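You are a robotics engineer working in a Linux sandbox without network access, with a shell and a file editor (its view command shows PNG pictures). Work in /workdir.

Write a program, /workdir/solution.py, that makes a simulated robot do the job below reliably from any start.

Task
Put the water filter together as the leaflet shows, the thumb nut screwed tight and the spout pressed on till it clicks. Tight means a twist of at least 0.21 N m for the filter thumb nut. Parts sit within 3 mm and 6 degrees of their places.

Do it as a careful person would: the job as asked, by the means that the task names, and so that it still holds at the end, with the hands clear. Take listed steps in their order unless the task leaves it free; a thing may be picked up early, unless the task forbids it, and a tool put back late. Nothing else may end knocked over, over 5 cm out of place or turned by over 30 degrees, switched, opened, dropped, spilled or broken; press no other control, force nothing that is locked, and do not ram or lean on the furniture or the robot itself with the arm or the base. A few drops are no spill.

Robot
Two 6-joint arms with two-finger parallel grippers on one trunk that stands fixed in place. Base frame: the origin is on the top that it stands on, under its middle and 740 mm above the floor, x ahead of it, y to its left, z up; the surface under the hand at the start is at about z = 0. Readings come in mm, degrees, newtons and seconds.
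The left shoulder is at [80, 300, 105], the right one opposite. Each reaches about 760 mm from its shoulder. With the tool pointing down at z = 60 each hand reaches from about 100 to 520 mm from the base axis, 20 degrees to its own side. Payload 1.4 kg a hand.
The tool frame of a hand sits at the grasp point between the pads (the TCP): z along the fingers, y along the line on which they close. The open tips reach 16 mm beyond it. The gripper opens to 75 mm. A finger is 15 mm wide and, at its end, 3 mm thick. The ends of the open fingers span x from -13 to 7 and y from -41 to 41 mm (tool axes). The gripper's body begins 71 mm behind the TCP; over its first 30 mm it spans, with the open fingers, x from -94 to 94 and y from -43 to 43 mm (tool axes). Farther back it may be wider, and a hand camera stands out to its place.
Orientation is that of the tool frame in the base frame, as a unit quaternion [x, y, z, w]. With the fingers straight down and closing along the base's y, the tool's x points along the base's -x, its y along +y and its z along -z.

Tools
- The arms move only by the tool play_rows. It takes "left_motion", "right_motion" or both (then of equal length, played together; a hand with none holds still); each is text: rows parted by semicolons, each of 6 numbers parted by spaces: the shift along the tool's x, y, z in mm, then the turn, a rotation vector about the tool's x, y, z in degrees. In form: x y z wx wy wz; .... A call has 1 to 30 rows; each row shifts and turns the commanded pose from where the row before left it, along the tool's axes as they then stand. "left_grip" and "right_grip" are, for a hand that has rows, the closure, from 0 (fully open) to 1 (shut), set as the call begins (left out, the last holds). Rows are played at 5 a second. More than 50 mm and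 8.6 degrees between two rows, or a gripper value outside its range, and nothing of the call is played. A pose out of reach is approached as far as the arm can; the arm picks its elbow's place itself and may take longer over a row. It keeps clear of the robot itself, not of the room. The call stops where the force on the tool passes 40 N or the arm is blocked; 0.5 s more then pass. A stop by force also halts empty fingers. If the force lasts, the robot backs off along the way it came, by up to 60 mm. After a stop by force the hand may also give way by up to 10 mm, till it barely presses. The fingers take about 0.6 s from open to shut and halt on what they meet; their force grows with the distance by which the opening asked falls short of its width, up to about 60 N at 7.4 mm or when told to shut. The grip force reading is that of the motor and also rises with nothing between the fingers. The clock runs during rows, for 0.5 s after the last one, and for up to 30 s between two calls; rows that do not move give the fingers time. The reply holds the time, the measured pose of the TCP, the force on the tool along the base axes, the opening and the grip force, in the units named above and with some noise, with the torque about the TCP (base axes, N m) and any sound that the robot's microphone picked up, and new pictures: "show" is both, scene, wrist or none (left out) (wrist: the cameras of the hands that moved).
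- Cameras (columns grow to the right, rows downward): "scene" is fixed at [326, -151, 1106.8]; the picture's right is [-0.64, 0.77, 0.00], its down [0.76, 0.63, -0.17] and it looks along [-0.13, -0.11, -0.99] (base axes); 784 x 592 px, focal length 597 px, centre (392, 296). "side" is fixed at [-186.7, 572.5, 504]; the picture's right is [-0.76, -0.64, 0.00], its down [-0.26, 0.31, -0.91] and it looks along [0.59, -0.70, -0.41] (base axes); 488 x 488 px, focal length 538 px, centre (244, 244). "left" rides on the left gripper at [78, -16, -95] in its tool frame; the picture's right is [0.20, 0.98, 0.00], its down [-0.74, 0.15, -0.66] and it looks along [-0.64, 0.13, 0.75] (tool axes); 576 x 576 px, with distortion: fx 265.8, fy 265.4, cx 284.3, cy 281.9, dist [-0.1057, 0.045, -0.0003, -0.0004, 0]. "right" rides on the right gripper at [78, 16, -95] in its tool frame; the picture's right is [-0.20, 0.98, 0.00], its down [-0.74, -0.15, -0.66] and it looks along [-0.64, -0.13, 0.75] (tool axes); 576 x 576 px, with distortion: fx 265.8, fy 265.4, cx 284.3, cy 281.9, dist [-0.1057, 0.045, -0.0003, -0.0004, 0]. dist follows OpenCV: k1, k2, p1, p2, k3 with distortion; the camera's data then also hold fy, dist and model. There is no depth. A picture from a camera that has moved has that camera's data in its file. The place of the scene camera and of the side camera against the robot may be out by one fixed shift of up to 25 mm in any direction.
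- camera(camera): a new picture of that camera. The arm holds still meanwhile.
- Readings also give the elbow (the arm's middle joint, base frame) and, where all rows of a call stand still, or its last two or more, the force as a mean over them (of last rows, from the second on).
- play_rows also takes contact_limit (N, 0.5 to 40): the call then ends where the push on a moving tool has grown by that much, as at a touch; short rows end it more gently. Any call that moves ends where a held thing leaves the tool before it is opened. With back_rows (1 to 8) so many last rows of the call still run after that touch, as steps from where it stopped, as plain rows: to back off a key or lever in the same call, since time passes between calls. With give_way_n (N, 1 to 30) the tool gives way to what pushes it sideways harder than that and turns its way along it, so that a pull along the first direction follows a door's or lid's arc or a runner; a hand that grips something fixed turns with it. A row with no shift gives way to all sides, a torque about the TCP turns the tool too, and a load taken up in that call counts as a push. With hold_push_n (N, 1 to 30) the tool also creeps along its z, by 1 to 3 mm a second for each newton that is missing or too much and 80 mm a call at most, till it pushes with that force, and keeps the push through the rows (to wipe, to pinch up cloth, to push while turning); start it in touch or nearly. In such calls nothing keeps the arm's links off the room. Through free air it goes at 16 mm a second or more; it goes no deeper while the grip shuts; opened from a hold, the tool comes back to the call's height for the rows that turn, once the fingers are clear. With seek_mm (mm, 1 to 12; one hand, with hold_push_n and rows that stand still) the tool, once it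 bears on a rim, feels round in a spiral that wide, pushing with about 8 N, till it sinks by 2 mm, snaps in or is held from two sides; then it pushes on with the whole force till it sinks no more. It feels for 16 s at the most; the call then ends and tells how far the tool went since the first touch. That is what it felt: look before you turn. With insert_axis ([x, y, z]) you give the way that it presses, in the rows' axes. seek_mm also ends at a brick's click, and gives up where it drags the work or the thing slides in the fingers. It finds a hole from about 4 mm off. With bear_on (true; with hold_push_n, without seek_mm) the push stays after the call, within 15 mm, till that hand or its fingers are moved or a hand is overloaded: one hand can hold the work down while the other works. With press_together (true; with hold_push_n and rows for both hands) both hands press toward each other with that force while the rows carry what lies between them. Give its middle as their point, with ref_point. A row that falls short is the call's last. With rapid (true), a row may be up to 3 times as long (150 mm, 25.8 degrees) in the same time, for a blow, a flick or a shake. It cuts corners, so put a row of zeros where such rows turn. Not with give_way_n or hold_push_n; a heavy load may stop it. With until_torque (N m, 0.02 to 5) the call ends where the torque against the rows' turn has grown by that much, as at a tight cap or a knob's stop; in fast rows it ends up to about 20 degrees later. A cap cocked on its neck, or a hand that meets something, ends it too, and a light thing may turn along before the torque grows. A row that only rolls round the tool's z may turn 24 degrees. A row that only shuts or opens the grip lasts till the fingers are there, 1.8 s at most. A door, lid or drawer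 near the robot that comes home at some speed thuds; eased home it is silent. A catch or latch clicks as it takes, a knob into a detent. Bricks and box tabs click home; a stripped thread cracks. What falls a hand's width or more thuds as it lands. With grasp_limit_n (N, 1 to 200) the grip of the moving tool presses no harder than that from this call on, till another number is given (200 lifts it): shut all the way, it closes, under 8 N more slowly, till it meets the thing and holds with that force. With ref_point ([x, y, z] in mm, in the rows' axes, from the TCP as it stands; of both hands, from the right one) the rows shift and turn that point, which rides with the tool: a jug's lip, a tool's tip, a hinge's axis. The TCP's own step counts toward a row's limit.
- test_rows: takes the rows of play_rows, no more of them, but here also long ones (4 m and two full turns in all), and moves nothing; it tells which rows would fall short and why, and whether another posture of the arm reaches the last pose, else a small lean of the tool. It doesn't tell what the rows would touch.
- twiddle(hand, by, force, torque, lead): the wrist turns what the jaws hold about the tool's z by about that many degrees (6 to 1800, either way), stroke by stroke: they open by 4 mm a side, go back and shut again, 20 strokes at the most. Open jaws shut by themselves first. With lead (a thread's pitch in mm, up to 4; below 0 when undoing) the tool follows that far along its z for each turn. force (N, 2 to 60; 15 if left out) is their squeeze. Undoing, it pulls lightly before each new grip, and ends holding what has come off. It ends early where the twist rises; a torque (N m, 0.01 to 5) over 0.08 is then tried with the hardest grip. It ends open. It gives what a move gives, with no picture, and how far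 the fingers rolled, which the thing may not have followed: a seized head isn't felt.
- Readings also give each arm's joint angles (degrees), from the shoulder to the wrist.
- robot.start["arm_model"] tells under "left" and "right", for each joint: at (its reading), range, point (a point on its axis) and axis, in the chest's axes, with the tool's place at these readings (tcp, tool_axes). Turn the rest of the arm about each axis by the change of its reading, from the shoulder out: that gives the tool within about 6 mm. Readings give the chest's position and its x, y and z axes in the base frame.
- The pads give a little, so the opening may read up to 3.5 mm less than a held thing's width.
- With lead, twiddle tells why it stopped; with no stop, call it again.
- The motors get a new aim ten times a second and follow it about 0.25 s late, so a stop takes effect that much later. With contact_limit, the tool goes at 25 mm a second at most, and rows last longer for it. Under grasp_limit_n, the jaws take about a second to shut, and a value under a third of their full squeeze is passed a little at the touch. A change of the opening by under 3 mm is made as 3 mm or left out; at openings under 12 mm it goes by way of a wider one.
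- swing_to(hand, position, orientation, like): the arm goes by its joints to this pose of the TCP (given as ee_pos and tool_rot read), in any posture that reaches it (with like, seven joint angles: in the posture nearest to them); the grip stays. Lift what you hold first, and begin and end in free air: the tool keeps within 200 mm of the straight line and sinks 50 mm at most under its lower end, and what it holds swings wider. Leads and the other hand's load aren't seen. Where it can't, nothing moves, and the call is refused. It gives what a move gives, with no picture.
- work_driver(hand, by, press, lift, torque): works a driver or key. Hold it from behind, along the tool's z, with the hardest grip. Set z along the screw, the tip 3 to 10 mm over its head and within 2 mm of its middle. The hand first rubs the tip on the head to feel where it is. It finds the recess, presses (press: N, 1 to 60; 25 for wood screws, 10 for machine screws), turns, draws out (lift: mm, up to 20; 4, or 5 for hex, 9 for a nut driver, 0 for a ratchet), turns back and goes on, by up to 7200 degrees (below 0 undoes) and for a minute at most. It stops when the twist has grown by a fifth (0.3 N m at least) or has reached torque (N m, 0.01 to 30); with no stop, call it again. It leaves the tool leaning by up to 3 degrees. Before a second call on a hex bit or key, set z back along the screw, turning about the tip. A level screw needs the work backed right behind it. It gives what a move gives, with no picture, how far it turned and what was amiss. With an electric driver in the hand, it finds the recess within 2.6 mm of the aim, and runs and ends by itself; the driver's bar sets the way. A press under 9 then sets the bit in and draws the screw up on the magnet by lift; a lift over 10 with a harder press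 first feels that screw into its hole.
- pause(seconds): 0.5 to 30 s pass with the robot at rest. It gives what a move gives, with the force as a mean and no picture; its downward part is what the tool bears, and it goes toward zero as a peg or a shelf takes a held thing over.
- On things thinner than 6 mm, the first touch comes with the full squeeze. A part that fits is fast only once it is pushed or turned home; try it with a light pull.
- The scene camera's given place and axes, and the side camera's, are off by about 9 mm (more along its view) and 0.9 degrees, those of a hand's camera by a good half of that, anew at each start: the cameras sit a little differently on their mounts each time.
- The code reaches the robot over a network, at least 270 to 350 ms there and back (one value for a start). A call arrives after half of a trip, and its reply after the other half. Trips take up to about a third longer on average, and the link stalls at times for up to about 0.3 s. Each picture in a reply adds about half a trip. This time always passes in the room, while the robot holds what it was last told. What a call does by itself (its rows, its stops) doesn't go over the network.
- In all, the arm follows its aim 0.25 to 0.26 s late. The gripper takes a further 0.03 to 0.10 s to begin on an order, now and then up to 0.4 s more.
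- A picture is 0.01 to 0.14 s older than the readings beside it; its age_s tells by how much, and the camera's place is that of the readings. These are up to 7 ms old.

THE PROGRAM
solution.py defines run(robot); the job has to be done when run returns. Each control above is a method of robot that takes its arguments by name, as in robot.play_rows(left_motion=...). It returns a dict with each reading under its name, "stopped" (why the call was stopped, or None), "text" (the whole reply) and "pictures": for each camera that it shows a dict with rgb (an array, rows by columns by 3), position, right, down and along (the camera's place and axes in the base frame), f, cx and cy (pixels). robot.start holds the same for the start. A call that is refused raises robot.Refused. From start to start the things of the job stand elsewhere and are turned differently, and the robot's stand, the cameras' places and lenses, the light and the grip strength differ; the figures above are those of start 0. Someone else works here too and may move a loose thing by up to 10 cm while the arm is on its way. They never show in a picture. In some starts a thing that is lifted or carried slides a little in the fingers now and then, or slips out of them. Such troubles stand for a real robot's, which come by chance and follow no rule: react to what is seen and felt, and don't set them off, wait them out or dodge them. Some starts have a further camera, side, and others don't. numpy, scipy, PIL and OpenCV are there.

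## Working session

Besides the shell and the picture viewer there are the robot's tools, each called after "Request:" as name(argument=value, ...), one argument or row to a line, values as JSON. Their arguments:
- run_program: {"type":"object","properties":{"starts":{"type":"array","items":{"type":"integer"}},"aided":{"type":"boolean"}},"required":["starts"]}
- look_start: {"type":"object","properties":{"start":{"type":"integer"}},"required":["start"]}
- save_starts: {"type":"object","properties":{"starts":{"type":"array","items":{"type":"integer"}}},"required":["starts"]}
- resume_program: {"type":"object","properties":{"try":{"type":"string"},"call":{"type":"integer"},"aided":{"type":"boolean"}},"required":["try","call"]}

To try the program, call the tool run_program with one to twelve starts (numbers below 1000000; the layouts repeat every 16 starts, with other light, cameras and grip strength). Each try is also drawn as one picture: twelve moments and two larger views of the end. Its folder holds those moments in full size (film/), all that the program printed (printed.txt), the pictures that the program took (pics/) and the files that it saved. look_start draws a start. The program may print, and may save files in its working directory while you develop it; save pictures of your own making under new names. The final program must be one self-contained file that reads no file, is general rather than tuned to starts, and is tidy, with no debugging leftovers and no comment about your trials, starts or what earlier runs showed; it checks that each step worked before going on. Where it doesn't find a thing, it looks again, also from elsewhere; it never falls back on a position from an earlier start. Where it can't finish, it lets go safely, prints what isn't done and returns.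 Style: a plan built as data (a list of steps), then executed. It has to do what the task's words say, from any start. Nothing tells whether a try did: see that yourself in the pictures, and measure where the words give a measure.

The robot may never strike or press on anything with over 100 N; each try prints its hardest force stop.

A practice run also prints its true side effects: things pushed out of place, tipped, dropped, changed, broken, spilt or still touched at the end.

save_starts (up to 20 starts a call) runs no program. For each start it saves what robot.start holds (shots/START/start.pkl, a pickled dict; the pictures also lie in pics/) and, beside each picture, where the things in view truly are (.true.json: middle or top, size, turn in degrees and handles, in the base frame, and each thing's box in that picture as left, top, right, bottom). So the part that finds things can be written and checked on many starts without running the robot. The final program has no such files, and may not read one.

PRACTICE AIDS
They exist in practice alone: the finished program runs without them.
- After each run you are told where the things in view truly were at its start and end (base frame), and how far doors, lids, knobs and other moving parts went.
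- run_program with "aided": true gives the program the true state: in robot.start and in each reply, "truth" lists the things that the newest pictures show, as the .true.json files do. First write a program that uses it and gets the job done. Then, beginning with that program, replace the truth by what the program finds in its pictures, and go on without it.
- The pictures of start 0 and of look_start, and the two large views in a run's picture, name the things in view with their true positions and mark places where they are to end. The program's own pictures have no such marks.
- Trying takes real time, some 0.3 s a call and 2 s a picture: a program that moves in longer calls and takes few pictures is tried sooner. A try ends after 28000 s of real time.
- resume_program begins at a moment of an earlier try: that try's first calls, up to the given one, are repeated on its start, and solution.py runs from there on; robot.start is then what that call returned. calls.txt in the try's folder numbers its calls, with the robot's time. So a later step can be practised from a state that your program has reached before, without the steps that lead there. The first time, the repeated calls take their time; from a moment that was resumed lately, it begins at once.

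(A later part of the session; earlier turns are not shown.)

Request:
run_program(
  starts=[177,179,180,181,182,183,184,185,186,187,189,190],
)

```text
start 177: the program ran to its end; ended at 1011 s after 384 calls; force stops 0; side effects: none; picture: runs/059_start177/film.png
truly, at the start (base frame, mm): filter base middle [333.0, -204.0, 82.0], turned 96.0 degrees; seal ring middle [234.0, 175.0, 15.0], turned -82.0 degrees; strainer disc middle [260.0, -422.0, 17.0], turned -90.0 degrees; carbon cartridge middle [380.0, -490.0, 21.0], turned -90.0 degrees; strainer disc middle [260.0, -490.0, 17.0], turned -90.0 degrees; resin cartridge middle [380.0, -558.0, 21.0], turned -90.0 degrees; strainer disc middle [260.0, -558.0, 17.0], turned -90.0 degrees; mineral cartridge middle [380.0, -422.0, 21.0], turned -90.0 degrees; filter sleeve middle [392.0, 197.0, 64.0], turned -82.0 degrees; filter lid middle [315.0, 131.0, 14.0], turned -82.0 degrees; filter thumb nut middle [249.0, 66.0, 16.0], turned -82.0 degrees; filter spout middle [385.0, 80.0, 66.0], turned -172.0 degrees; small washing tub middle [315.0, -730.0, 45.0], turned -90.0 degrees; small yellow t-shirt middle [326.0, -738.0, 36.0], its own corners (two of the hem, then the upper outer ends) [[301.0, -786.0, 5.0], [309.0, -718.0, 5.0], [294.0, -654.0, 5.0], [367.0, -783.0, 5.0]], the middle of its top edge [344.0, -678.0, 40.0], 19% lying open; housing tray middle [315.0, 131.0, 10.0], turned -82.0 degrees; cartridge tray middle [330.0, -490.0, 9.0], turned -90.0 degrees
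truly, at the end (base frame, mm): filter base middle [333.0, -204.0, 82.0], turned 96.0 degrees; seal ring middle [336.0, -224.0, 24.0], turned -139.0 degrees; strainer disc middle [336.0, -224.0, 26.0], turned -43.0 degrees; carbon cartridge middle [335.0, -224.0, 44.0], turned -41.0 degrees; strainer disc middle [335.0, -224.0, 62.0], turned -30.0 degrees; resin cartridge middle [335.0, -224.0, 81.0], turned -36.0 degrees; strainer disc middle [335.0, -224.0, 99.0], turned -28.0 degrees; mineral cartridge middle [335.0, -224.0, 118.0], turned -55.0 degrees; filter sleeve middle [336.0, -224.0, 84.0], turned -127.0 degrees; filter lid middle [336.0, -223.0, 144.0], turned -120.0 degrees; filter thumb nut middle [335.0, -224.0, 162.0], turned -180.0 degrees; filter spout middle [327.0, -135.0, 86.0], turned 96.0 degrees; cartridge tray middle [331.0, -488.0, 9.0], turned -91.0 degrees; housing tray middle [315.0, 131.0, 10.0], turned -82.0 degrees; small washing tub middle [315.0, -730.0, 45.0], turned -90.0 degrees; small yellow t-shirt middle [326.0, -738.0, 36.0], its own corners (two of the hem, then the upper outer ends) [[301.0, -786.0, 5.0], [309.0, -718.0, 5.0], [294.0, -654.0, 5.0], [367.0, -783.0, 5.0]], the middle of its top edge [344.0, -678.0, 40.0], 19% lying open
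The thumb nut is tight: 0.36 N m.
DONE t 1010

start 179: the program ran to its end; ended at 1073 s after 402 calls; force stops 0; side effects: none; picture: runs/059_start179/film.png
truly, at the start (base frame, mm): filter base middle [326.0, 80.0, 82.0], turned 178.0 degrees; seal ring middle [206.0, 420.0, 15.0], turned -76.0 degrees; strainer disc middle [260.0, -172.0, 17.0], turned -90.0 degrees; carbon cartridge middle [380.0, -240.0, 21.0], turned -90.0 degrees; strainer disc middle [260.0, -240.0, 17.0], turned -90.0 degrees; resin cartridge middle [380.0, -308.0, 21.0], turned -90.0 degrees; strainer disc middle [260.0, -308.0, 17.0], turned -90.0 degrees; mineral cartridge middle [380.0, -172.0, 21.0], turned -90.0 degrees; filter sleeve middle [361.0, 457.0, 64.0], turned -76.0 degrees; filter lid middle [291.0, 384.0, 14.0], turned -76.0 degrees; filter thumb nut middle [231.0, 313.0, 16.0], turned -76.0 degrees; filter spout middle [366.0, 340.0, 66.0], turned -166.0 degrees; cartridge tray middle [330.0, -240.0, 9.0], turned -90.0 degrees; housing tray middle [291.0, 384.0, 10.0], turned -76.0 degrees; filter leaflet middle [569.0, 158.0, 133.0], turned -90.0 degrees; small yellow t-shirt middle [326.0, -488.0, 36.0], its own corners (two of the hem, then the upper outer ends) [[301.0, -536.0, 5.0], [309.0, -468.0, 5.0], [294.0, -404.0, 5.0], [367.0, -533.0, 5.0]], the middle of its top edge [344.0, -428.0, 40.0], 19% lying open
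truly, at the end (base frame, mm): filter base middle [326.0, 80.0, 82.0], turned 178.0 degrees; seal ring middle [346.0, 78.0, 24.0], turned -129.0 degrees; strainer disc middle [346.0, 79.0, 26.0], turned -60.0 degrees; carbon cartridge middle [346.0, 79.0, 44.0], turned -48.0 degrees; strainer disc middle [345.0, 79.0, 62.0], turned -57.0 degrees; resin cartridge middle [346.0, 79.0, 81.0], turned -37.0 degrees; strainer disc middle [346.0, 79.0, 99.0], turned -2.0 degrees; mineral cartridge middle [346.0, 79.0, 118.0], turned -75.0 degrees; filter sleeve middle [346.0, 78.0, 84.0], turned -145.0 degrees; filter lid middle [346.0, 79.0, 144.0], turned -103.0 degrees; filter thumb nut middle [346.0, 79.0, 162.0], turned 157.0 degrees; filter spout middle [257.0, 83.0, 86.0], turned 177.0 degrees; housing tray middle [292.0, 384.0, 10.0], turned -76.0 degrees; small yellow t-shirt middle [326.0, -488.0, 36.0], its own corners (two of the hem, then the upper outer ends) [[301.0, -536.0, 5.0], [309.0, -468.0, 5.0], [294.0, -404.0, 5.0], [367.0, -533.0, 5.0]], the middle of its top edge [344.0, -428.0, 40.0], 19% lying open; small washing tub middle [315.0, -480.0, 45.0], turned -90.0 degrees; cartridge tray middle [330.0, -240.0, 9.0], turned -90.0 degrees
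  ! 198 play_rows ["row 1 (row 1: the arm can't take that pose from this posture; short by 0.0 mm and 3.0 degrees)"]
The thumb nut is tight: 0.37 N m.
DONE t 1073

start 180: the program ran to its end; ended at 1058 s after 390 calls; force stops 0; side effects: none; picture: runs/059_start180/film.png
truly, at the start (base frame, mm): filter base middle [285.0, -258.0, 82.0], turned -4.0 degrees; seal ring middle [138.0, 109.0, 15.0], turned -73.0 degrees; strainer disc middle [210.0, -472.0, 17.0], turned -90.0 degrees; carbon cartridge middle [330.0, -540.0, 21.0], turned -90.0 degrees; strainer disc middle [210.0, -540.0, 17.0], turned -90.0 degrees; resin cartridge middle [330.0, -608.0, 21.0], turned -90.0 degrees; strainer disc middle [210.0, -608.0, 17.0], turned -90.0 degrees; mineral cartridge middle [330.0, -472.0, 21.0], turned -90.0 degrees; filter sleeve middle [291.0, 156.0, 64.0], turned -73.0 degrees; filter lid middle [225.0, 79.0, 14.0], turned -73.0 degrees; filter thumb nut middle [170.0, 4.0, 16.0], turned -73.0 degrees; filter spout middle [303.0, 40.0, 66.0], turned -163.0 degrees; filter leaflet middle [535.0, -339.0, 133.0], turned -88.0 degrees; housing tray middle [225.0, 79.0, 10.0], turned -73.0 degrees; cartridge tray middle [280.0, -540.0, 9.0], turned -90.0 degrees
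truly, at the end (base frame, mm): filter base middle [285.0, -258.0, 82.0], turned -4.0 degrees; seal ring middle [265.0, -256.0, 24.0], turned -141.0 degrees; strainer disc middle [264.0, -256.0, 26.0], turned -35.0 degrees; carbon cartridge middle [265.0, -256.0, 44.0], turned -26.0 degrees; strainer disc middle [264.0, -256.0, 62.0], turned -22.0 degrees; resin cartridge middle [264.0, -256.0, 81.0], turned -22.0 degrees; strainer disc middle [264.0, -256.0, 99.0], turned -16.0 degrees; mineral cartridge middle [264.0, -256.0, 118.0], turned -45.0 degrees; filter sleeve middle [265.0, -256.0, 84.0], turned -129.0 degrees; filter lid middle [264.0, -256.0, 144.0], turned -128.0 degrees; filter thumb nut middle [265.0, -256.0, 162.0], turned 180.0 degrees; filter spout middle [354.0, -263.0, 86.0], turned -6.0 degrees; cartridge tray middle [280.0, -539.0, 9.0], turned -90.0 degrees; orange flannel middle [-20.0, 652.0, 234.0], its own corners [[-24.0, 789.0, 144.0], [-30.0, 525.0, 144.0], [-19.0, 525.0, 149.0], [-11.0, 782.0, 149.0]], 8% lying open; housing tray middle [225.0, 79.0, 10.0], turned -73.0 degrees; small washing tub middle [265.0, -780.0, 45.0], turned -90.0 degrees
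The thumb nut is tight: 0.30 N m.
DONE t 1058

start 181: the program ran to its end; ended at 1767 s after 567 calls; force stops 0; side effects: none; picture: runs/059_start181/film.png
truly, at the start (base frame, mm): filter base middle [300.0, -262.0, 82.0], turned -20.0 degrees; seal ring middle [192.0, 183.0, 15.0], turned -82.0 degrees; strainer disc middle [210.0, -422.0, 17.0], turned -90.0 degrees; carbon cartridge middle [330.0, -490.0, 21.0], turned -90.0 degrees; strainer disc middle [210.0, -490.0, 17.0], turned -90.0 degrees; resin cartridge middle [330.0, -558.0, 21.0], turned -90.0 degrees; strainer disc middle [210.0, -558.0, 17.0], turned -90.0 degrees; mineral cartridge middle [330.0, -422.0, 21.0], turned -90.0 degrees; filter sleeve middle [351.0, 204.0, 64.0], turned -82.0 degrees; filter lid middle [274.0, 139.0, 14.0], turned -82.0 degrees; filter thumb nut middle [207.0, 74.0, 16.0], turned -82.0 degrees; filter spout middle [344.0, 88.0, 66.0], turned -172.0 degrees; small washing tub middle [265.0, -730.0, 45.0], turned -90.0 degrees; small yellow t-shirt middle [276.0, -738.0, 36.0], its own corners (two of the hem, then the upper outer ends) [[251.0, -786.0, 5.0], [259.0, -718.0, 5.0], [244.0, -654.0, 5.0], [317.0, -783.0, 5.0]], the middle of its top edge [294.0, -678.0, 40.0], 19% lying open; cartridge tray middle [280.0, -490.0, 9.0], turned -90.0 degrees; housing tray middle [274.0, 139.0, 10.0], turned -82.0 degrees
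truly, at the end (base frame, mm): filter base middle [300.0, -262.0, 82.0], turned -20.0 degrees; seal ring middle [280.0, -256.0, 24.0], turned -144.0 degrees; strainer disc middle [280.0, -255.0, 26.0], turned -13.0 degrees; carbon cartridge middle [280.0, -256.0, 44.0], turned -40.0 degrees; strainer disc middle [280.0, -255.0, 62.0], turned -23.0 degrees; resin cartridge middle [281.0, -255.0, 81.0], turned -39.0 degrees; strainer disc middle [280.0, -255.0, 99.0], turned -16.0 degrees; mineral cartridge middle [280.0, -255.0, 118.0], turned -54.0 degrees; filter sleeve middle [282.0, -255.0, 84.0], turned -114.0 degrees; filter lid middle [281.0, -255.0, 144.0], turned -151.0 degrees; filter thumb nut middle [281.0, -255.0, 162.0], turned 151.0 degrees; filter spout middle [351.0, -368.0, 20.0], turned -173.0 degrees; cartridge tray middle [280.0, -490.0, 9.0], turned -90.0 degrees; housing tray middle [274.0, 139.0, 10.0], turned -82.0 degrees; small washing tub middle [265.0, -730.0, 45.0], turned -90.0 degrees; small yellow t-shirt middle [276.0, -738.0, 36.0], its own corners (two of the hem, then the upper outer ends) [[251.0, -786.0, 5.0], [259.0, -718.0, 5.0], [244.0, -654.0, 5.0], [317.0, -783.0, 5.0]], the middle of its top edge [294.0, -678.0, 40.0], 19% lying open
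fit the resin cartridge: the resin cartridge does not show where it was
fit the sleeve: the sleeve does not show where it was
The thumb nut is tight: 0.40 N m.
set the spout on its nipple: something keeps the fingers from the spout
set the spout on its nipple: the spout is not on its pin
STOPPED 13 Trouble('the spout is nowhere to be seen')

start 182: the program ran to its end; ended at 1185 s after 421 calls; force stops 0; side effects: none; picture: runs/059_start182/film.png
truly, at the start (base frame, mm): filter base middle [347.0, -240.0, 82.0], turned -119.0 degrees; seal ring middle [197.0, 116.0, 15.0], turned -74.0 degrees; strainer disc middle [260.0, -472.0, 17.0], turned -90.0 degrees; carbon cartridge middle [380.0, -540.0, 21.0], turned -90.0 degrees; strainer disc middle [260.0, -540.0, 17.0], turned -90.0 degrees; resin cartridge middle [380.0, -608.0, 21.0], turned -90.0 degrees; strainer disc middle [260.0, -608.0, 17.0], turned -90.0 degrees; mineral cartridge middle [380.0, -472.0, 21.0], turned -90.0 degrees; filter sleeve middle [351.0, 161.0, 64.0], turned -74.0 degrees; filter lid middle [285.0, 84.0, 14.0], turned -74.0 degrees; filter thumb nut middle [228.0, 10.0, 16.0], turned -74.0 degrees; filter spout middle [362.0, 44.0, 66.0], turned -164.0 degrees; cartridge tray middle [330.0, -540.0, 9.0], turned -90.0 degrees; housing tray middle [285.0, 84.0, 10.0], turned -74.0 degrees; small washing tub middle [315.0, -780.0, 45.0], turned -90.0 degrees; small yellow t-shirt middle [326.0, -788.0, 36.0], its own corners (two of the hem, then the upper outer ends) [[301.0, -836.0, 5.0], [309.0, -768.0, 5.0], [294.0, -704.0, 5.0], [367.0, -833.0, 5.0]], the middle of its top edge [344.0, -728.0, 40.0], 19% lying open
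truly, at the end (base frame, mm): filter base middle [347.0, -240.0, 82.0], turned -120.0 degrees; seal ring middle [358.0, -222.0, 24.0], turned -122.0 degrees; strainer disc middle [358.0, -223.0, 26.0], turned -34.0 degrees; carbon cartridge middle [358.0, -223.0, 44.0], turned -36.0 degrees; strainer disc middle [357.0, -223.0, 62.0], turned -26.0 degrees; resin cartridge middle [357.0, -223.0, 81.0], turned -30.0 degrees; strainer disc middle [357.0, -223.0, 99.0], turned -19.0 degrees; mineral cartridge middle [357.0, -223.0, 118.0], turned -50.0 degrees; filter sleeve middle [358.0, -222.0, 84.0], turned -121.0 degrees; filter lid middle [357.0, -222.0, 144.0], turned -126.0 degrees; filter thumb nut middle [357.0, -223.0, 162.0], turned 177.0 degrees; filter spout middle [312.0, -300.0, 86.0], turned -119.0 degrees; cartridge tray middle [330.0, -540.0, 9.0], turned -90.0 degrees; orange flannel middle [30.0, 652.0, 234.0], its own corners [[26.0, 789.0, 144.0], [20.0, 525.0, 144.0], [31.0, 525.0, 149.0], [39.0, 782.0, 149.0]], 8% lying open; housing tray middle [285.0, 84.0, 10.0], turned -74.0 degrees; small washing tub middle [315.0, -780.0, 45.0], turned -90.0 degrees
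fit the seal ring: the ring has turned in the fingers
The thumb nut is tight: 0.36 N m.
DONE t 1185

start 183: the program ran to its end; ended at 1060 s after 391 calls; force stops 0; side effects: none; picture: runs/059_start183/film.png
truly, at the start (base frame, mm): filter base middle [266.0, 103.0, 82.0], turned 78.0 degrees; seal ring middle [243.0, 445.0, 15.0], turned -96.0 degrees; strainer disc middle [260.0, -172.0, 17.0], turned -90.0 degrees; carbon cartridge middle [380.0, -240.0, 21.0], turned -90.0 degrees; strainer disc middle [260.0, -240.0, 17.0], turned -90.0 degrees; resin cartridge middle [380.0, -308.0, 21.0], turned -90.0 degrees; strainer disc middle [260.0, -308.0, 17.0], turned -90.0 degrees; mineral cartridge middle [380.0, -172.0, 21.0], turned -90.0 degrees; filter sleeve middle [402.0, 427.0, 64.0], turned -96.0 degrees; filter lid middle [311.0, 382.0, 14.0], turned -96.0 degrees; filter thumb nut middle [230.0, 335.0, 16.0], turned -96.0 degrees; filter spout middle [366.0, 315.0, 66.0], turned 174.0 degrees; cartridge tray middle [330.0, -240.0, 9.0], turned -90.0 degrees; housing tray middle [311.0, 382.0, 10.0], turned -96.0 degrees; small yellow t-shirt middle [326.0, -488.0, 36.0], its own corners (two of the hem, then the upper outer ends) [[301.0, -536.0, 5.0], [309.0, -468.0, 5.0], [294.0, -404.0, 5.0], [367.0, -533.0, 5.0]], the middle of its top edge [344.0, -428.0, 40.0], 19% lying open; small washing tub middle [315.0, -480.0, 45.0], turned -90.0 degrees
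truly, at the end (base frame, mm): filter base middle [266.0, 103.0, 82.0], turned 78.0 degrees; seal ring middle [262.0, 83.0, 24.0], turned 151.0 degrees; strainer disc middle [262.0, 83.0, 26.0], turned -71.0 degrees; carbon cartridge middle [262.0, 84.0, 44.0], turned -37.0 degrees; strainer disc middle [261.0, 84.0, 62.0], turned -66.0 degrees; resin cartridge middle [261.0, 83.0, 81.0], turned -26.0 degrees; strainer disc middle [261.0, 84.0, 99.0], turned 19.0 degrees; mineral cartridge middle [261.0, 83.0, 118.0], turned -48.0 degrees; filter sleeve middle [261.0, 83.0, 84.0], turned -166.0 degrees; filter lid middle [261.0, 83.0, 144.0], turned 176.0 degrees; filter thumb nut middle [262.0, 84.0, 162.0], turned 129.0 degrees; filter spout middle [282.0, 171.0, 86.0], turned 74.0 degrees; housing tray middle [311.0, 381.0, 10.0], turned -96.0 degrees; small yellow t-shirt middle [326.0, -488.0, 36.0], its own corners (two of the hem, then the upper outer ends) [[301.0, -536.0, 5.0], [309.0, -468.0, 5.0], [294.0, -404.0, 5.0], [367.0, -533.0, 5.0]], the middle of its top edge [344.0, -428.0, 40.0], 19% lying open; small washing tub middle [315.0, -480.0, 45.0], turned -90.0 degrees; cartridge tray middle [329.0, -240.0, 9.0], turned -90.0 degrees
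The thumb nut is tight: 0.34 N m.
DONE t 1060

start 184: the program ran to its end; ended at 1076 s after 397 calls; force stops 0; side effects: none; picture: runs/059_start184/film.png
truly, at the start (base frame, mm): filter base middle [356.0, -237.0, 82.0], turned -90.0 degrees; seal ring middle [247.0, 138.0, 15.0], turned -95.0 degrees; strainer disc middle [260.0, -472.0, 17.0], turned -90.0 degrees; carbon cartridge middle [380.0, -540.0, 21.0], turned -90.0 degrees; strainer disc middle [260.0, -540.0, 17.0], turned -90.0 degrees; resin cartridge middle [380.0, -608.0, 21.0], turned -90.0 degrees; strainer disc middle [260.0, -608.0, 17.0], turned -90.0 degrees; mineral cartridge middle [380.0, -472.0, 21.0], turned -90.0 degrees; filter sleeve middle [406.0, 125.0, 64.0], turned -95.0 degrees; filter lid middle [317.0, 77.0, 14.0], turned -95.0 degrees; filter thumb nut middle [238.0, 28.0, 16.0], turned -95.0 degrees; filter spout middle [374.0, 12.0, 66.0], turned 175.0 degrees; cartridge tray middle [330.0, -540.0, 9.0], turned -90.0 degrees; small washing tub middle [315.0, -780.0, 45.0], turned -90.0 degrees; small yellow t-shirt middle [326.0, -788.0, 36.0], its own corners (two of the hem, then the upper outer ends) [[301.0, -836.0, 5.0], [309.0, -768.0, 5.0], [294.0, -704.0, 5.0], [367.0, -833.0, 5.0]], the middle of its top edge [344.0, -728.0, 40.0], 19% lying open; housing tray middle [317.0, 77.0, 10.0], turned -95.0 degrees
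truly, at the end (base frame, mm): filter base middle [356.0, -237.0, 82.0], turned -90.0 degrees; seal ring middle [356.0, -217.0, 24.0], turned -147.0 degrees; strainer disc middle [355.0, -217.0, 26.0], turned -27.0 degrees; carbon cartridge middle [355.0, -218.0, 44.0], turned -34.0 degrees; strainer disc middle [355.0, -217.0, 62.0], turned -27.0 degrees; resin cartridge middle [356.0, -217.0, 81.0], turned -30.0 degrees; strainer disc middle [356.0, -217.0, 99.0], turned -15.0 degrees; mineral cartridge middle [356.0, -217.0, 118.0], turned -50.0 degrees; filter sleeve middle [357.0, -217.0, 84.0], turned -132.0 degrees; filter lid middle [356.0, -217.0, 144.0], turned -138.0 degrees; filter thumb nut middle [356.0, -217.0, 162.0], turned -176.0 degrees; filter spout middle [355.0, -307.0, 86.0], turned -92.0 degrees; cartridge tray middle [331.0, -538.0, 9.0], turned -90.0 degrees; housing tray middle [317.0, 77.0, 10.0], turned -95.0 degrees; small washing tub middle [315.0, -780.0, 45.0], turned -90.0 degrees; small yellow t-shirt middle [326.0, -788.0, 36.0], its own corners (two of the hem, then the upper outer ends) [[301.0, -836.0, 5.0], [309.0, -768.0, 5.0], [294.0, -704.0, 5.0], [367.0, -833.0, 5.0]], the middle of its top edge [344.0, -728.0, 40.0], 19% lying open
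screw the thumb nut tight: the nut is not between the fingers
The thumb nut is tight: 0.27 N m.
DONE t 1076

start 185: the program ran to its end; ended at 1072 s after 406 calls; force stops 0; side effects: none; picture: runs/059_start185/film.png
truly, at the start (base frame, mm): filter base middle [305.0, -233.0, 82.0], turned 83.0 degrees; seal ring middle [158.0, 142.0, 15.0], turned -82.0 degrees; strainer disc middle [210.0, -422.0, 17.0], turned -90.0 degrees; carbon cartridge middle [330.0, -490.0, 21.0], turned -90.0 degrees; strainer disc middle [210.0, -490.0, 17.0], turned -90.0 degrees; resin cartridge middle [330.0, -558.0, 21.0], turned -90.0 degrees; strainer disc middle [210.0, -558.0, 17.0], turned -90.0 degrees; mineral cartridge middle [330.0, -422.0, 21.0], turned -90.0 degrees; filter sleeve middle [316.0, 166.0, 64.0], turned -82.0 degrees; filter lid middle [240.0, 99.0, 14.0], turned -82.0 degrees; filter thumb nut middle [174.0, 34.0, 16.0], turned -82.0 degrees; filter spout middle [311.0, 49.0, 66.0], turned -172.0 degrees; small washing tub middle [265.0, -730.0, 45.0], turned -90.0 degrees; small yellow t-shirt middle [276.0, -738.0, 36.0], its own corners (two of the hem, then the upper outer ends) [[251.0, -786.0, 5.0], [259.0, -718.0, 5.0], [244.0, -654.0, 5.0], [317.0, -783.0, 5.0]], the middle of its top edge [294.0, -678.0, 40.0], 19% lying open; cartridge tray middle [280.0, -490.0, 9.0], turned -90.0 degrees; housing tray middle [240.0, 99.0, 10.0], turned -82.0 degrees
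truly, at the end (base frame, mm): filter base middle [305.0, -233.0, 82.0], turned 81.0 degrees; seal ring middle [302.0, -252.0, 24.0], turned -159.0 degrees; strainer disc middle [303.0, -253.0, 26.0], turned -9.0 degrees; carbon cartridge middle [303.0, -253.0, 44.0], turned -42.0 degrees; strainer disc middle [302.0, -252.0, 62.0], turned -27.0 degrees; resin cartridge middle [302.0, -252.0, 81.0], turned -34.0 degrees; strainer disc middle [302.0, -252.0, 99.0], turned -18.0 degrees; mineral cartridge middle [302.0, -252.0, 118.0], turned -50.0 degrees; filter sleeve middle [302.0, -253.0, 84.0], turned -145.0 degrees; filter lid middle [302.0, -253.0, 144.0], turned -137.0 degrees; filter thumb nut middle [302.0, -253.0, 162.0], turned 161.0 degrees; filter spout middle [315.0, -164.0, 86.0], turned 82.0 degrees; cartridge tray middle [280.0, -490.0, 9.0], turned -90.0 degrees; small washing tub middle [265.0, -730.0, 45.0], turned -90.0 degrees; small yellow t-shirt middle [276.0, -738.0, 36.0], its own corners (two of the hem, then the upper outer ends) [[251.0, -786.0, 5.0], [259.0, -718.0, 5.0], [244.0, -654.0, 5.0], [317.0, -783.0, 5.0]], the middle of its top edge [294.0, -678.0, 40.0], 19% lying open; housing tray middle [240.0, 99.0, 10.0], turned -82.0 degrees
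The thumb nut is tight: 0.32 N m.
DONE t 1072

start 186: the program ran to its end; ended at 1036 s after 388 calls; force stops 0; side effects: none; picture: runs/059_start186/film.png
truly, at the start (base frame, mm): filter base middle [277.0, -211.0, 82.0], turned -43.0 degrees; seal ring middle [195.0, 160.0, 15.0], turned -93.0 degrees; strainer disc middle [210.0, -422.0, 17.0], turned -90.0 degrees; carbon cartridge middle [330.0, -490.0, 21.0], turned -90.0 degrees; strainer disc middle [210.0, -490.0, 17.0], turned -90.0 degrees; resin cartridge middle [330.0, -558.0, 21.0], turned -90.0 degrees; strainer disc middle [210.0, -558.0, 17.0], turned -90.0 degrees; mineral cartridge middle [330.0, -422.0, 21.0], turned -90.0 degrees; filter sleeve middle [355.0, 152.0, 64.0], turned -93.0 degrees; filter lid middle [267.0, 101.0, 14.0], turned -93.0 degrees; filter thumb nut middle [190.0, 50.0, 16.0], turned -93.0 degrees; filter spout middle [327.0, 38.0, 66.0], turned 177.0 degrees; cartridge tray middle [280.0, -490.0, 9.0], turned -90.0 degrees; housing tray middle [267.0, 101.0, 10.0], turned -93.0 degrees; small washing tub middle [265.0, -730.0, 45.0], turned -90.0 degrees; small yellow t-shirt middle [276.0, -738.0, 36.0], its own corners (two of the hem, then the upper outer ends) [[251.0, -786.0, 5.0], [259.0, -718.0, 5.0], [244.0, -654.0, 5.0], [317.0, -783.0, 5.0]], the middle of its top edge [294.0, -678.0, 40.0], 19% lying open
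truly, at the end (base frame, mm): filter base middle [277.0, -211.0, 82.0], turned -43.0 degrees; seal ring middle [262.0, -197.0, 24.0], turned -137.0 degrees; strainer disc middle [261.0, -197.0, 26.0], turned 1.0 degrees; carbon cartridge middle [261.0, -197.0, 44.0], turned -29.0 degrees; strainer disc middle [262.0, -197.0, 62.0], turned -7.0 degrees; resin cartridge middle [262.0, -197.0, 81.0], turned -20.0 degrees; strainer disc middle [262.0, -197.0, 99.0], turned -2.0 degrees; mineral cartridge middle [261.0, -197.0, 118.0], turned -40.0 degrees; filter sleeve middle [262.0, -197.0, 84.0], turned -124.0 degrees; filter lid middle [263.0, -197.0, 144.0], turned -132.0 degrees; filter thumb nut middle [262.0, -197.0, 162.0], turned 169.0 degrees; filter spout middle [328.0, -258.0, 86.0], turned -42.0 degrees; cartridge tray middle [280.0, -490.0, 9.0], turned -90.0 degrees; small washing tub middle [265.0, -730.0, 45.0], turned -90.0 degrees; small yellow t-shirt middle [276.0, -738.0, 36.0], its own corners (two of the hem, then the upper outer ends) [[251.0, -786.0, 5.0], [259.0, -718.0, 5.0], [244.0, -654.0, 5.0], [317.0, -783.0, 5.0]], the middle of its top edge [294.0, -678.0, 40.0], 19% lying open; housing tray middle [267.0, 101.0, 10.0], turned -93.0 degrees
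The thumb nut is tight: 0.33 N m.
DONE t 1036

start 187: the program ran to its end; ended at 1054 s after 395 calls; force stops 0; side effects: none; picture: runs/059_start187/film.png
truly, at the start (base frame, mm): filter base middle [382.0, -215.0, 82.0], turned 82.0 degrees; seal ring middle [217.0, 241.0, 15.0], turned -101.0 degrees; strainer disc middle [260.0, -372.0, 17.0], turned -90.0 degrees; carbon cartridge middle [380.0, -440.0, 21.0], turned -90.0 degrees; strainer disc middle [260.0, -440.0, 17.0], turned -90.0 degrees; resin cartridge middle [380.0, -508.0, 21.0], turned -90.0 degrees; strainer disc middle [260.0, -508.0, 17.0], turned -90.0 degrees; mineral cartridge middle [380.0, -372.0, 21.0], turned -90.0 degrees; filter sleeve middle [374.0, 211.0, 64.0], turned -101.0 degrees; filter lid middle [280.0, 173.0, 14.0], turned -101.0 degrees; filter thumb nut middle [196.0, 133.0, 16.0], turned -101.0 degrees; filter spout middle [330.0, 102.0, 66.0], turned 169.0 degrees; housing tray middle [280.0, 173.0, 10.0], turned -101.0 degrees; cartridge tray middle [330.0, -440.0, 9.0], turned -90.0 degrees; filter leaflet middle [597.0, -111.0, 133.0], turned -90.0 degrees; small washing tub middle [315.0, -680.0, 45.0], turned -90.0 degrees
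truly, at the end (base frame, mm): filter base middle [382.0, -215.0, 82.0], turned 82.0 degrees; seal ring middle [379.0, -236.0, 24.0], turned 168.0 degrees; strainer disc middle [380.0, -235.0, 26.0], turned -48.0 degrees; carbon cartridge middle [379.0, -235.0, 44.0], turned -56.0 degrees; strainer disc middle [379.0, -235.0, 62.0], turned -45.0 degrees; resin cartridge middle [379.0, -235.0, 81.0], turned -44.0 degrees; strainer disc middle [379.0, -235.0, 99.0], turned -34.0 degrees; mineral cartridge middle [379.0, -235.0, 118.0], turned -64.0 degrees; filter sleeve middle [380.0, -235.0, 84.0], turned -141.0 degrees; filter lid middle [379.0, -236.0, 144.0], turned -161.0 degrees; filter thumb nut middle [379.0, -235.0, 162.0], turned 130.0 degrees; filter spout middle [392.0, -147.0, 86.0], turned 82.0 degrees; cartridge tray middle [330.0, -439.0, 9.0], turned -90.0 degrees; housing tray middle [280.0, 174.0, 10.0], turned -101.0 degrees; small washing tub middle [315.0, -680.0, 45.0], turned -90.0 degrees; small yellow t-shirt middle [326.0, -688.0, 36.0], its own corners (two of the hem, then the upper outer ends) [[301.0, -736.0, 5.0], [309.0, -668.0, 5.0], [294.0, -604.0, 5.0], [367.0, -733.0, 5.0]], the middle of its top edge [344.0, -628.0, 40.0], 19% lying open
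The thumb nut is tight: 0.35 N m.
DONE t 1054

start 189: the program ran to its end; ended at 1273 s after 473 calls; force stops 0; side effects: none; picture: runs/059_start189/film.png
truly, at the start (base frame, mm): filter base middle [321.0, -220.0, 82.0], turned -171.0 degrees; seal ring middle [217.0, 210.0, 15.0], turned -98.0 degrees; strainer disc middle [260.0, -372.0, 17.0], turned -90.0 degrees; carbon cartridge middle [380.0, -440.0, 21.0], turned -90.0 degrees; strainer disc middle [260.0, -440.0, 17.0], turned -90.0 degrees; resin cartridge middle [380.0, -508.0, 21.0], turned -90.0 degrees; strainer disc middle [260.0, -508.0, 17.0], turned -90.0 degrees; mineral cartridge middle [380.0, -372.0, 21.0], turned -90.0 degrees; filter sleeve middle [375.0, 188.0, 64.0], turned -98.0 degrees; filter lid middle [283.0, 145.0, 14.0], turned -98.0 degrees; filter thumb nut middle [201.0, 101.0, 16.0], turned -98.0 degrees; filter spout middle [337.0, 77.0, 66.0], turned 172.0 degrees; cartridge tray middle [330.0, -440.0, 9.0], turned -90.0 degrees; housing tray middle [283.0, 145.0, 10.0], turned -98.0 degrees; filter leaflet middle [588.0, -161.0, 133.0], turned -92.0 degrees; small washing tub middle [315.0, -680.0, 45.0], turned -90.0 degrees
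truly, at the end (base frame, mm): filter base middle [321.0, -220.0, 82.0], turned -172.0 degrees; seal ring middle [341.0, -217.0, 24.0], turned -152.0 degrees; strainer disc middle [341.0, -217.0, 26.0], turned -40.0 degrees; carbon cartridge middle [341.0, -217.0, 44.0], turned -38.0 degrees; strainer disc middle [341.0, -217.0, 62.0], turned -38.0 degrees; resin cartridge middle [340.0, -217.0, 81.0], turned -53.0 degrees; strainer disc middle [341.0, -217.0, 99.0], turned -28.0 degrees; mineral cartridge middle [341.0, -217.0, 118.0], turned -58.0 degrees; filter sleeve middle [342.0, -216.0, 84.0], turned -145.0 degrees; filter lid middle [342.0, -217.0, 144.0], turned -153.0 degrees; filter thumb nut middle [341.0, -217.0, 162.0], turned 126.0 degrees; filter spout middle [253.0, -230.0, 86.0], turned -171.0 degrees; cartridge tray middle [330.0, -439.0, 9.0], turned -90.0 degrees; housing tray middle [283.0, 145.0, 10.0], turned -98.0 degrees; small washing tub middle [315.0, -680.0, 45.0], turned -90.0 degrees; small yellow t-shirt middle [326.0, -688.0, 36.0], its own corners (two of the hem, then the upper outer ends) [[301.0, -736.0, 5.0], [309.0, -668.0, 5.0], [294.0, -604.0, 5.0], [367.0, -733.0, 5.0]], the middle of its top edge [344.0, -628.0, 40.0], 19% lying open
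fit the seal ring: the ring no longer shows in the fingers
  ! 109 play_rows ['stopped in row 5 (right hand): the held thing left the tool; the commanded pose is now the measured one']
fit the carbon cartridge: the right arm was stopped (stopped in row 5 (right hand): the held thing left the tool; the commanded pose is now the measured one)
fit the resin cartridge: the resin cartridge does not show where it was
The thumb nut is tight: 0.33 N m.
set the spout on its nipple: something keeps the fingers from the spout
DONE t 1273

start 190: the program did not end by itself; ended at 75 s after 17 calls; force stops 0; side effects: none; picture: runs/059_start190/film.png
truly, at the start (base frame, mm): filter base middle [286.0, -193.0, 82.0], turned -2.0 degrees; seal ring middle [154.0, 161.0, 15.0], turned -95.0 degrees; strainer disc middle [210.0, -422.0, 17.0], turned -90.0 degrees; carbon cartridge middle [330.0, -490.0, 21.0], turned -90.0 degrees; strainer disc middle [210.0, -490.0, 17.0], turned -90.0 degrees; resin cartridge middle [330.0, -558.0, 21.0], turned -90.0 degrees; strainer disc middle [210.0, -558.0, 17.0], turned -90.0 degrees; mineral cartridge middle [330.0, -422.0, 21.0], turned -90.0 degrees; filter sleeve middle [313.0, 148.0, 64.0], turned -95.0 degrees; filter lid middle [224.0, 100.0, 14.0], turned -95.0 degrees; filter thumb nut middle [144.0, 52.0, 16.0], turned -95.0 degrees; filter spout middle [281.0, 35.0, 66.0], turned 175.0 degrees; cartridge tray middle [280.0, -490.0, 9.0], turned -90.0 degrees; small washing tub middle [265.0, -730.0, 45.0], turned -90.0 degrees; small yellow t-shirt middle [276.0, -738.0, 36.0], its own corners (two of the hem, then the upper outer ends) [[251.0, -786.0, 5.0], [259.0, -718.0, 5.0], [244.0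, -654.0, 5.0], [317.0, -783.0, 5.0]], the middle of its top edge [294.0, -678.0, 40.0], 19% lying open; housing tray middle [224.0, 100.0, 10.0], turned -95.0 degrees
truly, at the end (base frame, mm): filter base middle [286.0, -193.0, 82.0], turned -2.0 degrees; seal ring middle [154.0, 161.0, 15.0], turned -95.0 degrees; strainer disc middle [210.0, -422.0, 17.0], turned -90.0 degrees; carbon cartridge middle [330.0, -490.0, 21.0], turned -90.0 degrees; strainer disc middle [210.0, -490.0, 17.0], turned -90.0 degrees; resin cartridge middle [330.0, -558.0, 21.0], turned -90.0 degrees; strainer disc middle [210.0, -558.0, 17.0], turned -90.0 degrees; mineral cartridge middle [330.0, -422.0, 21.0], turned -90.0 degrees; filter sleeve middle [313.0, 148.0, 64.0], turned -95.0 degrees; filter lid middle [224.0, 100.0, 14.0], turned -95.0 degrees; filter thumb nut middle [144.0, 52.0, 16.0], turned -95.0 degrees; filter spout middle [281.0, 35.0, 66.0], turned 175.0 degrees; housing tray middle [224.0, 100.0, 10.0], turned -95.0 degrees; orange flannel middle [-20.0, 702.0, 234.0], its own corners [[-24.0, 839.0, 144.0], [-30.0, 575.0, 144.0], [-19.0, 575.0, 149.0], [-11.0, 832.0, 149.0]], 8% lying open; filter leaflet middle [544.0, -178.0, 133.0], turned -89.0 degrees
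```

```bash
cd /workdir; ls -la --time-style=full-iso runs/059_start190 | cut -c24-; cat runs/059_start190/printed.txt | tail; tail -12 runs/059_start190/log.txt | cut -c1-200; cut -c1-160 runs/059_start190/calls.txt | tail -6; ls -la --time-style=full-iso runs/059_start189/{log.txt,film.png,v000.pkl} runs/059_start187/{log.txt,v000.pkl}; df -h /workdir /tmp; free -m
```

```text
ent    4096 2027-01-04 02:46:10.837235333 +0000 .
ent   12288 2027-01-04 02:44:13.481230384 +0000 ..
ent     325 1970-01-01 00:00:00.000000000 +0000 calls.txt
ent    4096 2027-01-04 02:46:10.801235332 +0000 film
ent 1376720 1970-01-01 00:00:00.000000000 +0000 film.png
ent    5938 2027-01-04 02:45:46.021234287 +0000 joints.pkl
ent     979 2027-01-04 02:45:39.673234019 +0000 log.txt
ent  181596 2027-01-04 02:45:01.889414232 +0000 o000_r.jpg
ent  193049 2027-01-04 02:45:12.825232887 +0000 o001_r.jpg
ent  177588 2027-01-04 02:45:27.544614152 +0000 o002_r.jpg
ent  193774 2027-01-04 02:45:39.696150133 +0000 o003_r.jpg
ent    4096 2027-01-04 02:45:48.613234396 +0000 pics
ent       0 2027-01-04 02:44:13.565230387 +0000 printed.txt
ent  116320 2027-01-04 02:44:13.233617851 +0000 solution.py
ent 4102710 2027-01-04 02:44:15.945230488 +0000 start.pkl
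ent 1329960 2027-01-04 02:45:01.823589365 +0000 v000.pkl
ent 1329960 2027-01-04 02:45:12.724888542 +0000 v001.pkl
ent 1329960 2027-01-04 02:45:27.518406603 +0000 v002.pkl
ent 1330022 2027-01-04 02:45:39.680100662 +0000 v003.pkl
   spotted resin cartridge 0.94 [ 322.2 -542.3    6. ] -0
   spotted mineral cartridge 0.91 [ 320.  -407.2    6. ] -0
   spotted disc 0.91 [ 201.4 -543.3   13. ] -0
   spotted disc 0.90 [ 200.7 -475.2   13. ] -0
   spotted disc 0.86 [ 200.  -407.7   13. ] -0
   spotted nut 0.79 [134.8  61.7   6. ] -0
   spotted carbon cartridge 0.72 [ 319.5 -474.5    6. ] -0
   spotted ring 0.56 [139.5 171.9  13. ] -0
   look 0 c7 r g0.00 jump [ 2.   1.7  6.   0.1 -3.1 -0.4] tr10 re10 mi10 di10 di10 di8 ca9
   look 1 c9 r g0.00 jump [ 3.  -0.4 -1.9 -0.2 -0.1 -0.3] tr8 BA4 re9 mi9 di10 di10 di10 ca10
   look 2 c12 r g0.00 jump [ 0.   0.1 -0.7  0.  -0.3 -0.3] tr8 re9 mi10 di10 di10 di10 ca8
   look 3 c15 r g0.00 jump [ 0.6 -0.4 -0.7 -0.4 -0.4  0.2] tr8 li10 nu8 ri10
12 49.9 s play_rows
13 58.5 s play_rows
14 62.8 s play_rows
15 63.9 s play_rows
16 73.1 s play_rows
17 74.3 s play_rows
-rw-r--r-- 1 agent agent   23653 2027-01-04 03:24:03.505715905 +0000 runs/059_start187/log.txt
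-rw-r--r-- 1 agent agent 1330109 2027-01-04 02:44:41.656474070 +0000 runs/059_start187/v000.pkl
-rw-r--r-- 1 agent agent 1425708 1970-01-01 00:00:00.000000000 +0000 runs/059_start189/film.png
-rw-r--r-- 1 agent agent   27185 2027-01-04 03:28:09.790998782 +0000 runs/059_start189/log.txt
-rw-r--r-- 1 agent agent 1330109 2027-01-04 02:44:20.961230699 +0000 runs/059_start189/v000.pkl
Filesystem      Size  Used Avail Use% Mounted on
/dev/vda        252G   49G   33G  60% /
/dev/vda        252G   49G   33G  60% /
               total        used        free      shared  buff/cache   available
Mem:            3984         411        2612          13        1233        3572
Swap:              0           0           0
```

```bash
cd /workdir && awk '/== step 13/,0' runs/059_start181/log.txt | cut -c1-190 | head -60
```

```text
== step 13 set the spout on its nipple call 373 t 954 cpu 71
   look 108 c377 l g0.01 jump [-1.4  0.5  1.6 -0.4  0.1 -0.3] tr10 sp8
   look 109 c380 l g0.01 jump [ 0.8 -0.1  0.3 -0.1 -0.  -0.1] tr10 sp7
   choose spout [-22.  -17.4 -25.9 -17.3 -30.1 -17.4 -34.4 -17.4 -25.2   6.1 -30.2   5.3 -35.4   4.5 -40.9   3.7]
   look 110 c385 r g0.00 jump [ 0.2 -0.2 -0.3 -0.   0.  -0.1] tr10 sp6
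   look 111 c387 r g0.00 jump [-0.5  0.4 -0.2 -0.   0.1  0.1] tr9 sp7
   at [-3.  -4.5 -6.9 -2.2  1.2  2.5]
set the spout on its nipple: something keeps the fingers from the spout
   look 112 c397 l g0.01 jump [ 0.1 -0.2  0.2 -0.1 -0.1 -0. ] tr10 sp8
   look 113 c400 l g0.00 jump [-0.1  0.2 -0.1  0.1  0.   0. ] tr10 sp8
   choose spout [-21.9 -17.4 -25.8 -17.4 -30.  -17.4 -34.4 -17.4 -25.2   0.9 -30.2   0.8 -35.4   0.7 -40.9   3.7]
   look 114 c405 r g0.00 jump [ 0.3  0.1 -0.2  0.   0.  -0. ] tr8 sp7
   look 115 c407 r g0.00 jump [-0.7  0.6 -0.8 -0.   0.1  0.1] tr10 sp7
   at [ 0.5  1.5  1.4  1.   0.6 -0.8]
   gap 7.1
   look 116 c413 r g0.00 jump [ 0.3 -0.9  0.2 -0.1 -0.1  0. ] tr10 sp8
   in hand [ 1.6 -1.2  0.8 -0.2 -0.3 -1.1] [-3.   0.5]
   look 117 c416 r g0.00 jump [ 0.2 -0.3 -0.  -0.1 -0.1  0. ] ba7 li6 mi6 di7 re8 di8 nu7 CA6 sl5 sp7
   to 47.0 c417 [72.6 -7.8 50.1] sd [0.3 0.5 0.4] tilt [1.  0.2] F [-1.4 -0.2  1.7]
   look 118 c418 r g0.00 jump [-0.1 -0.  -0.   0.   0.  -0. ] ba7 li6 mi6 di7 re8 di8 nu6 CA5 sl6 sp7
   slid? True 0.67 -> 0.70 [-0.  -0.1  0.7  0.9  0.   0.5]
   to settled c419 [71.4 -7.8 45.2] sd [0.3 0.5 0.4] tilt [1.9 0.2] F [-0.8 -0.2  0.2]
   to 30.0 c420 [74.5  1.  39.1] sd [0.5 0.6 0.4] tilt [-0.9 -1.7] F [-3.7 -0.9  4.9]
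   to 45.166757857780986 c421 [ 72.7 -10.2  46.3] sd [0.6 0.7 0.5] tilt [-1.6  0.8] F [ 3.5 -0.4  1.5]
   look 119 c422 r g0.00 jump [ 0.  -0.6 -0.2 -0.1 -0.  -0. ] ba8 li7 mi6 RI4 di6 DI6 re8 di8 nu6 CA5 sl6 SP4
   slid? False 0.43 -> 0.47 [10.9  0.  10.4 -0.  -0.   0. ]
   to 30.0 c423 [72.6 -1.8 38.8] sd [0.4 1.2 0.5] tilt [-0.  -1.2] F [-3.2  0.3  5.4]
   to 44.80604520179042 c424 [70.8 -9.  45.5] sd [0.4 1.2 0.5] tilt [-0.8  0.5] F [ 3.2 -1.4  1.1]
   look 120 c425 r g0.00 jump [-0.2 -0.4 -0.1 -0.1  0.  -0. ] ba7 li8 mi6 RI5 di8 DI5 re9 di9 nu6 CA5 sl6 SP4
   slid? False 0.39 -> 0.48 [15.9 -0.  15.9 -0.  -0.   0. ]
   to 30.0 c426 [71.8 -7.4 30.4] sd [0.5 1.5 0.5] tilt [0.4 0.5] F [-2.   0.2  0. ]
   look 121 c427 r g0.00 jump [ 0.1 -0.   0.1  0.  -0.1  0. ] ba7 li7 mi6 RI5 di8 DI6 re8 di8 NU5 ca5 sl6 SP3
   slid? False 0.34 -> 0.47 [12.   0.  11.4 -0.  -0.   0. ]
   to 30.0 c428 [72.  -9.9 29.8] sd [0.5 1.8 0.5] tilt [0.2 1.1] F [ 0.2 -0.3  0.4]
   look 122 c431 r g0.00 jump [-0.2  0.6  0.3  0.2  0.   0. ] li8 mi7 re7 di8 nu7 sl5 SP1
   look 123 c433 r g0.00 jump [ 0.4  0.   0.  -0.  -0.   0. ] ba7 li6 RI4 DI1 DI1 RE3 di7 nu8 CA0 sl7 SP3
   look 124 c436 r g0.00 jump [-0.4  0.5 -0.5  0.1  0.2  0.1] tr9 ba9 li8 RI4 nu9 SP4
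   look 125 c440 l g0.03 jump [-3.5 -2.6 -2.4  0.4 -0.   0.1] ba6 li8 RI5 DI4 DI6 re7 di8 nu8 CA4 sl7 SP4
   seat False 0.38 [ 0. -0. 27.]
   scan 0.08641617474054618 [72.  -1.4 27. ]
set the spout on its nipple: the spout is not on its pin
   look 126 c446 r g0.00 jump [-0.1  0.2  0.   0.  -0.   0.1] tr9 ba7 li9 mi8 RI4 DI6 di7 re6 di7 nu8 CA4 sl7
   look 127 c448 r g0.00 jump [ 0.2 -0.   0.1 -0.  -0.   0. ] ba7 LI5 RI4 DI0 DI2 RE4 DI7 nu8 CA0 sl8
   look 128 c451 r g0.00 jump [ 0.3 -0.3  0.1  0.1 -0.1 -0.1] tr8 ba9 li8 RI6 nu9
   look 129 c454 r g0.00 jump [-0. -0. -0. -0.  0. -0.] 
   look 130 c457 r g0.00 jump [-0.8  1.3  0.4  0.2  0.   0.1] tr8
   look 131 c461 l g0.02 jump [ 0.6 -0.5  0.  -0.1  0.2  0.1] tr10 ba7 li8 mi8 RI3 di10 DI6 re9 di10 nu8 ca6 sl5
   look 132 c464 l g0.02 jump [ 0.1 -0.3  0.7 -0.1  0.  -0. ] ba7 MI6 ri5 di9 di7 re9 di8 CA3 sl7
   look 133 c468 r g0.00 jump [-0.1 -0.1  0.1 -0.1  0.   0.1] tr9 ba6
   look 134 c471 r g0.00 jump [-0.1  0.2 -0.1  0.   0.  -0. ] tr9
   look 135 c475 r g0.00 jump [ 0.3  0.   0.1 -0.  -0.   0. ] ba6 li7 RI3 DI1 DI3 re7 di7 nu6 CA3 SL4
   look 136 c479 r g0.00 jump [-0.1  0.6  0.1  0.1  0.   0. ] ba6 li9 ri7 DI0 DI6 re6 di7 nu6 CA5 sl6
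   look 137 c482 r g0.00 jump [ 0. -0.  0. -0. -0. -0.] 
   look 138 c486 l g0.02 jump [-0.  -0.1  0.2 -0.  -0.   0. ] tr10
   look 139 c489 l g0.02 jump [ 0.4 -0.2  0.   0.2 -0.1  0. ] tr10
   look 140 c495 r g0.00 jump [ 0.2 -0.4 -0.6 -0.1  0.1 -0.1] tr10
   look 141 c499 r g0.00 jump [ 0.7 -0.5 -0.2 -0.1 -0.1 -0.1] tr10
   look 142 c503 l g0.04 jump [ 0.2  0.4  0.1  0.1  0.1 -0.1] tr10
   look 143 c506 l g0.03 jump [ 0.2 -0.   0.2 -0.  -0.1  0. ] tr10
   look 144 c512 r g0.00 jump [-0.3  0.2 -0.2  0.   0.1 -0. ] tr10
```

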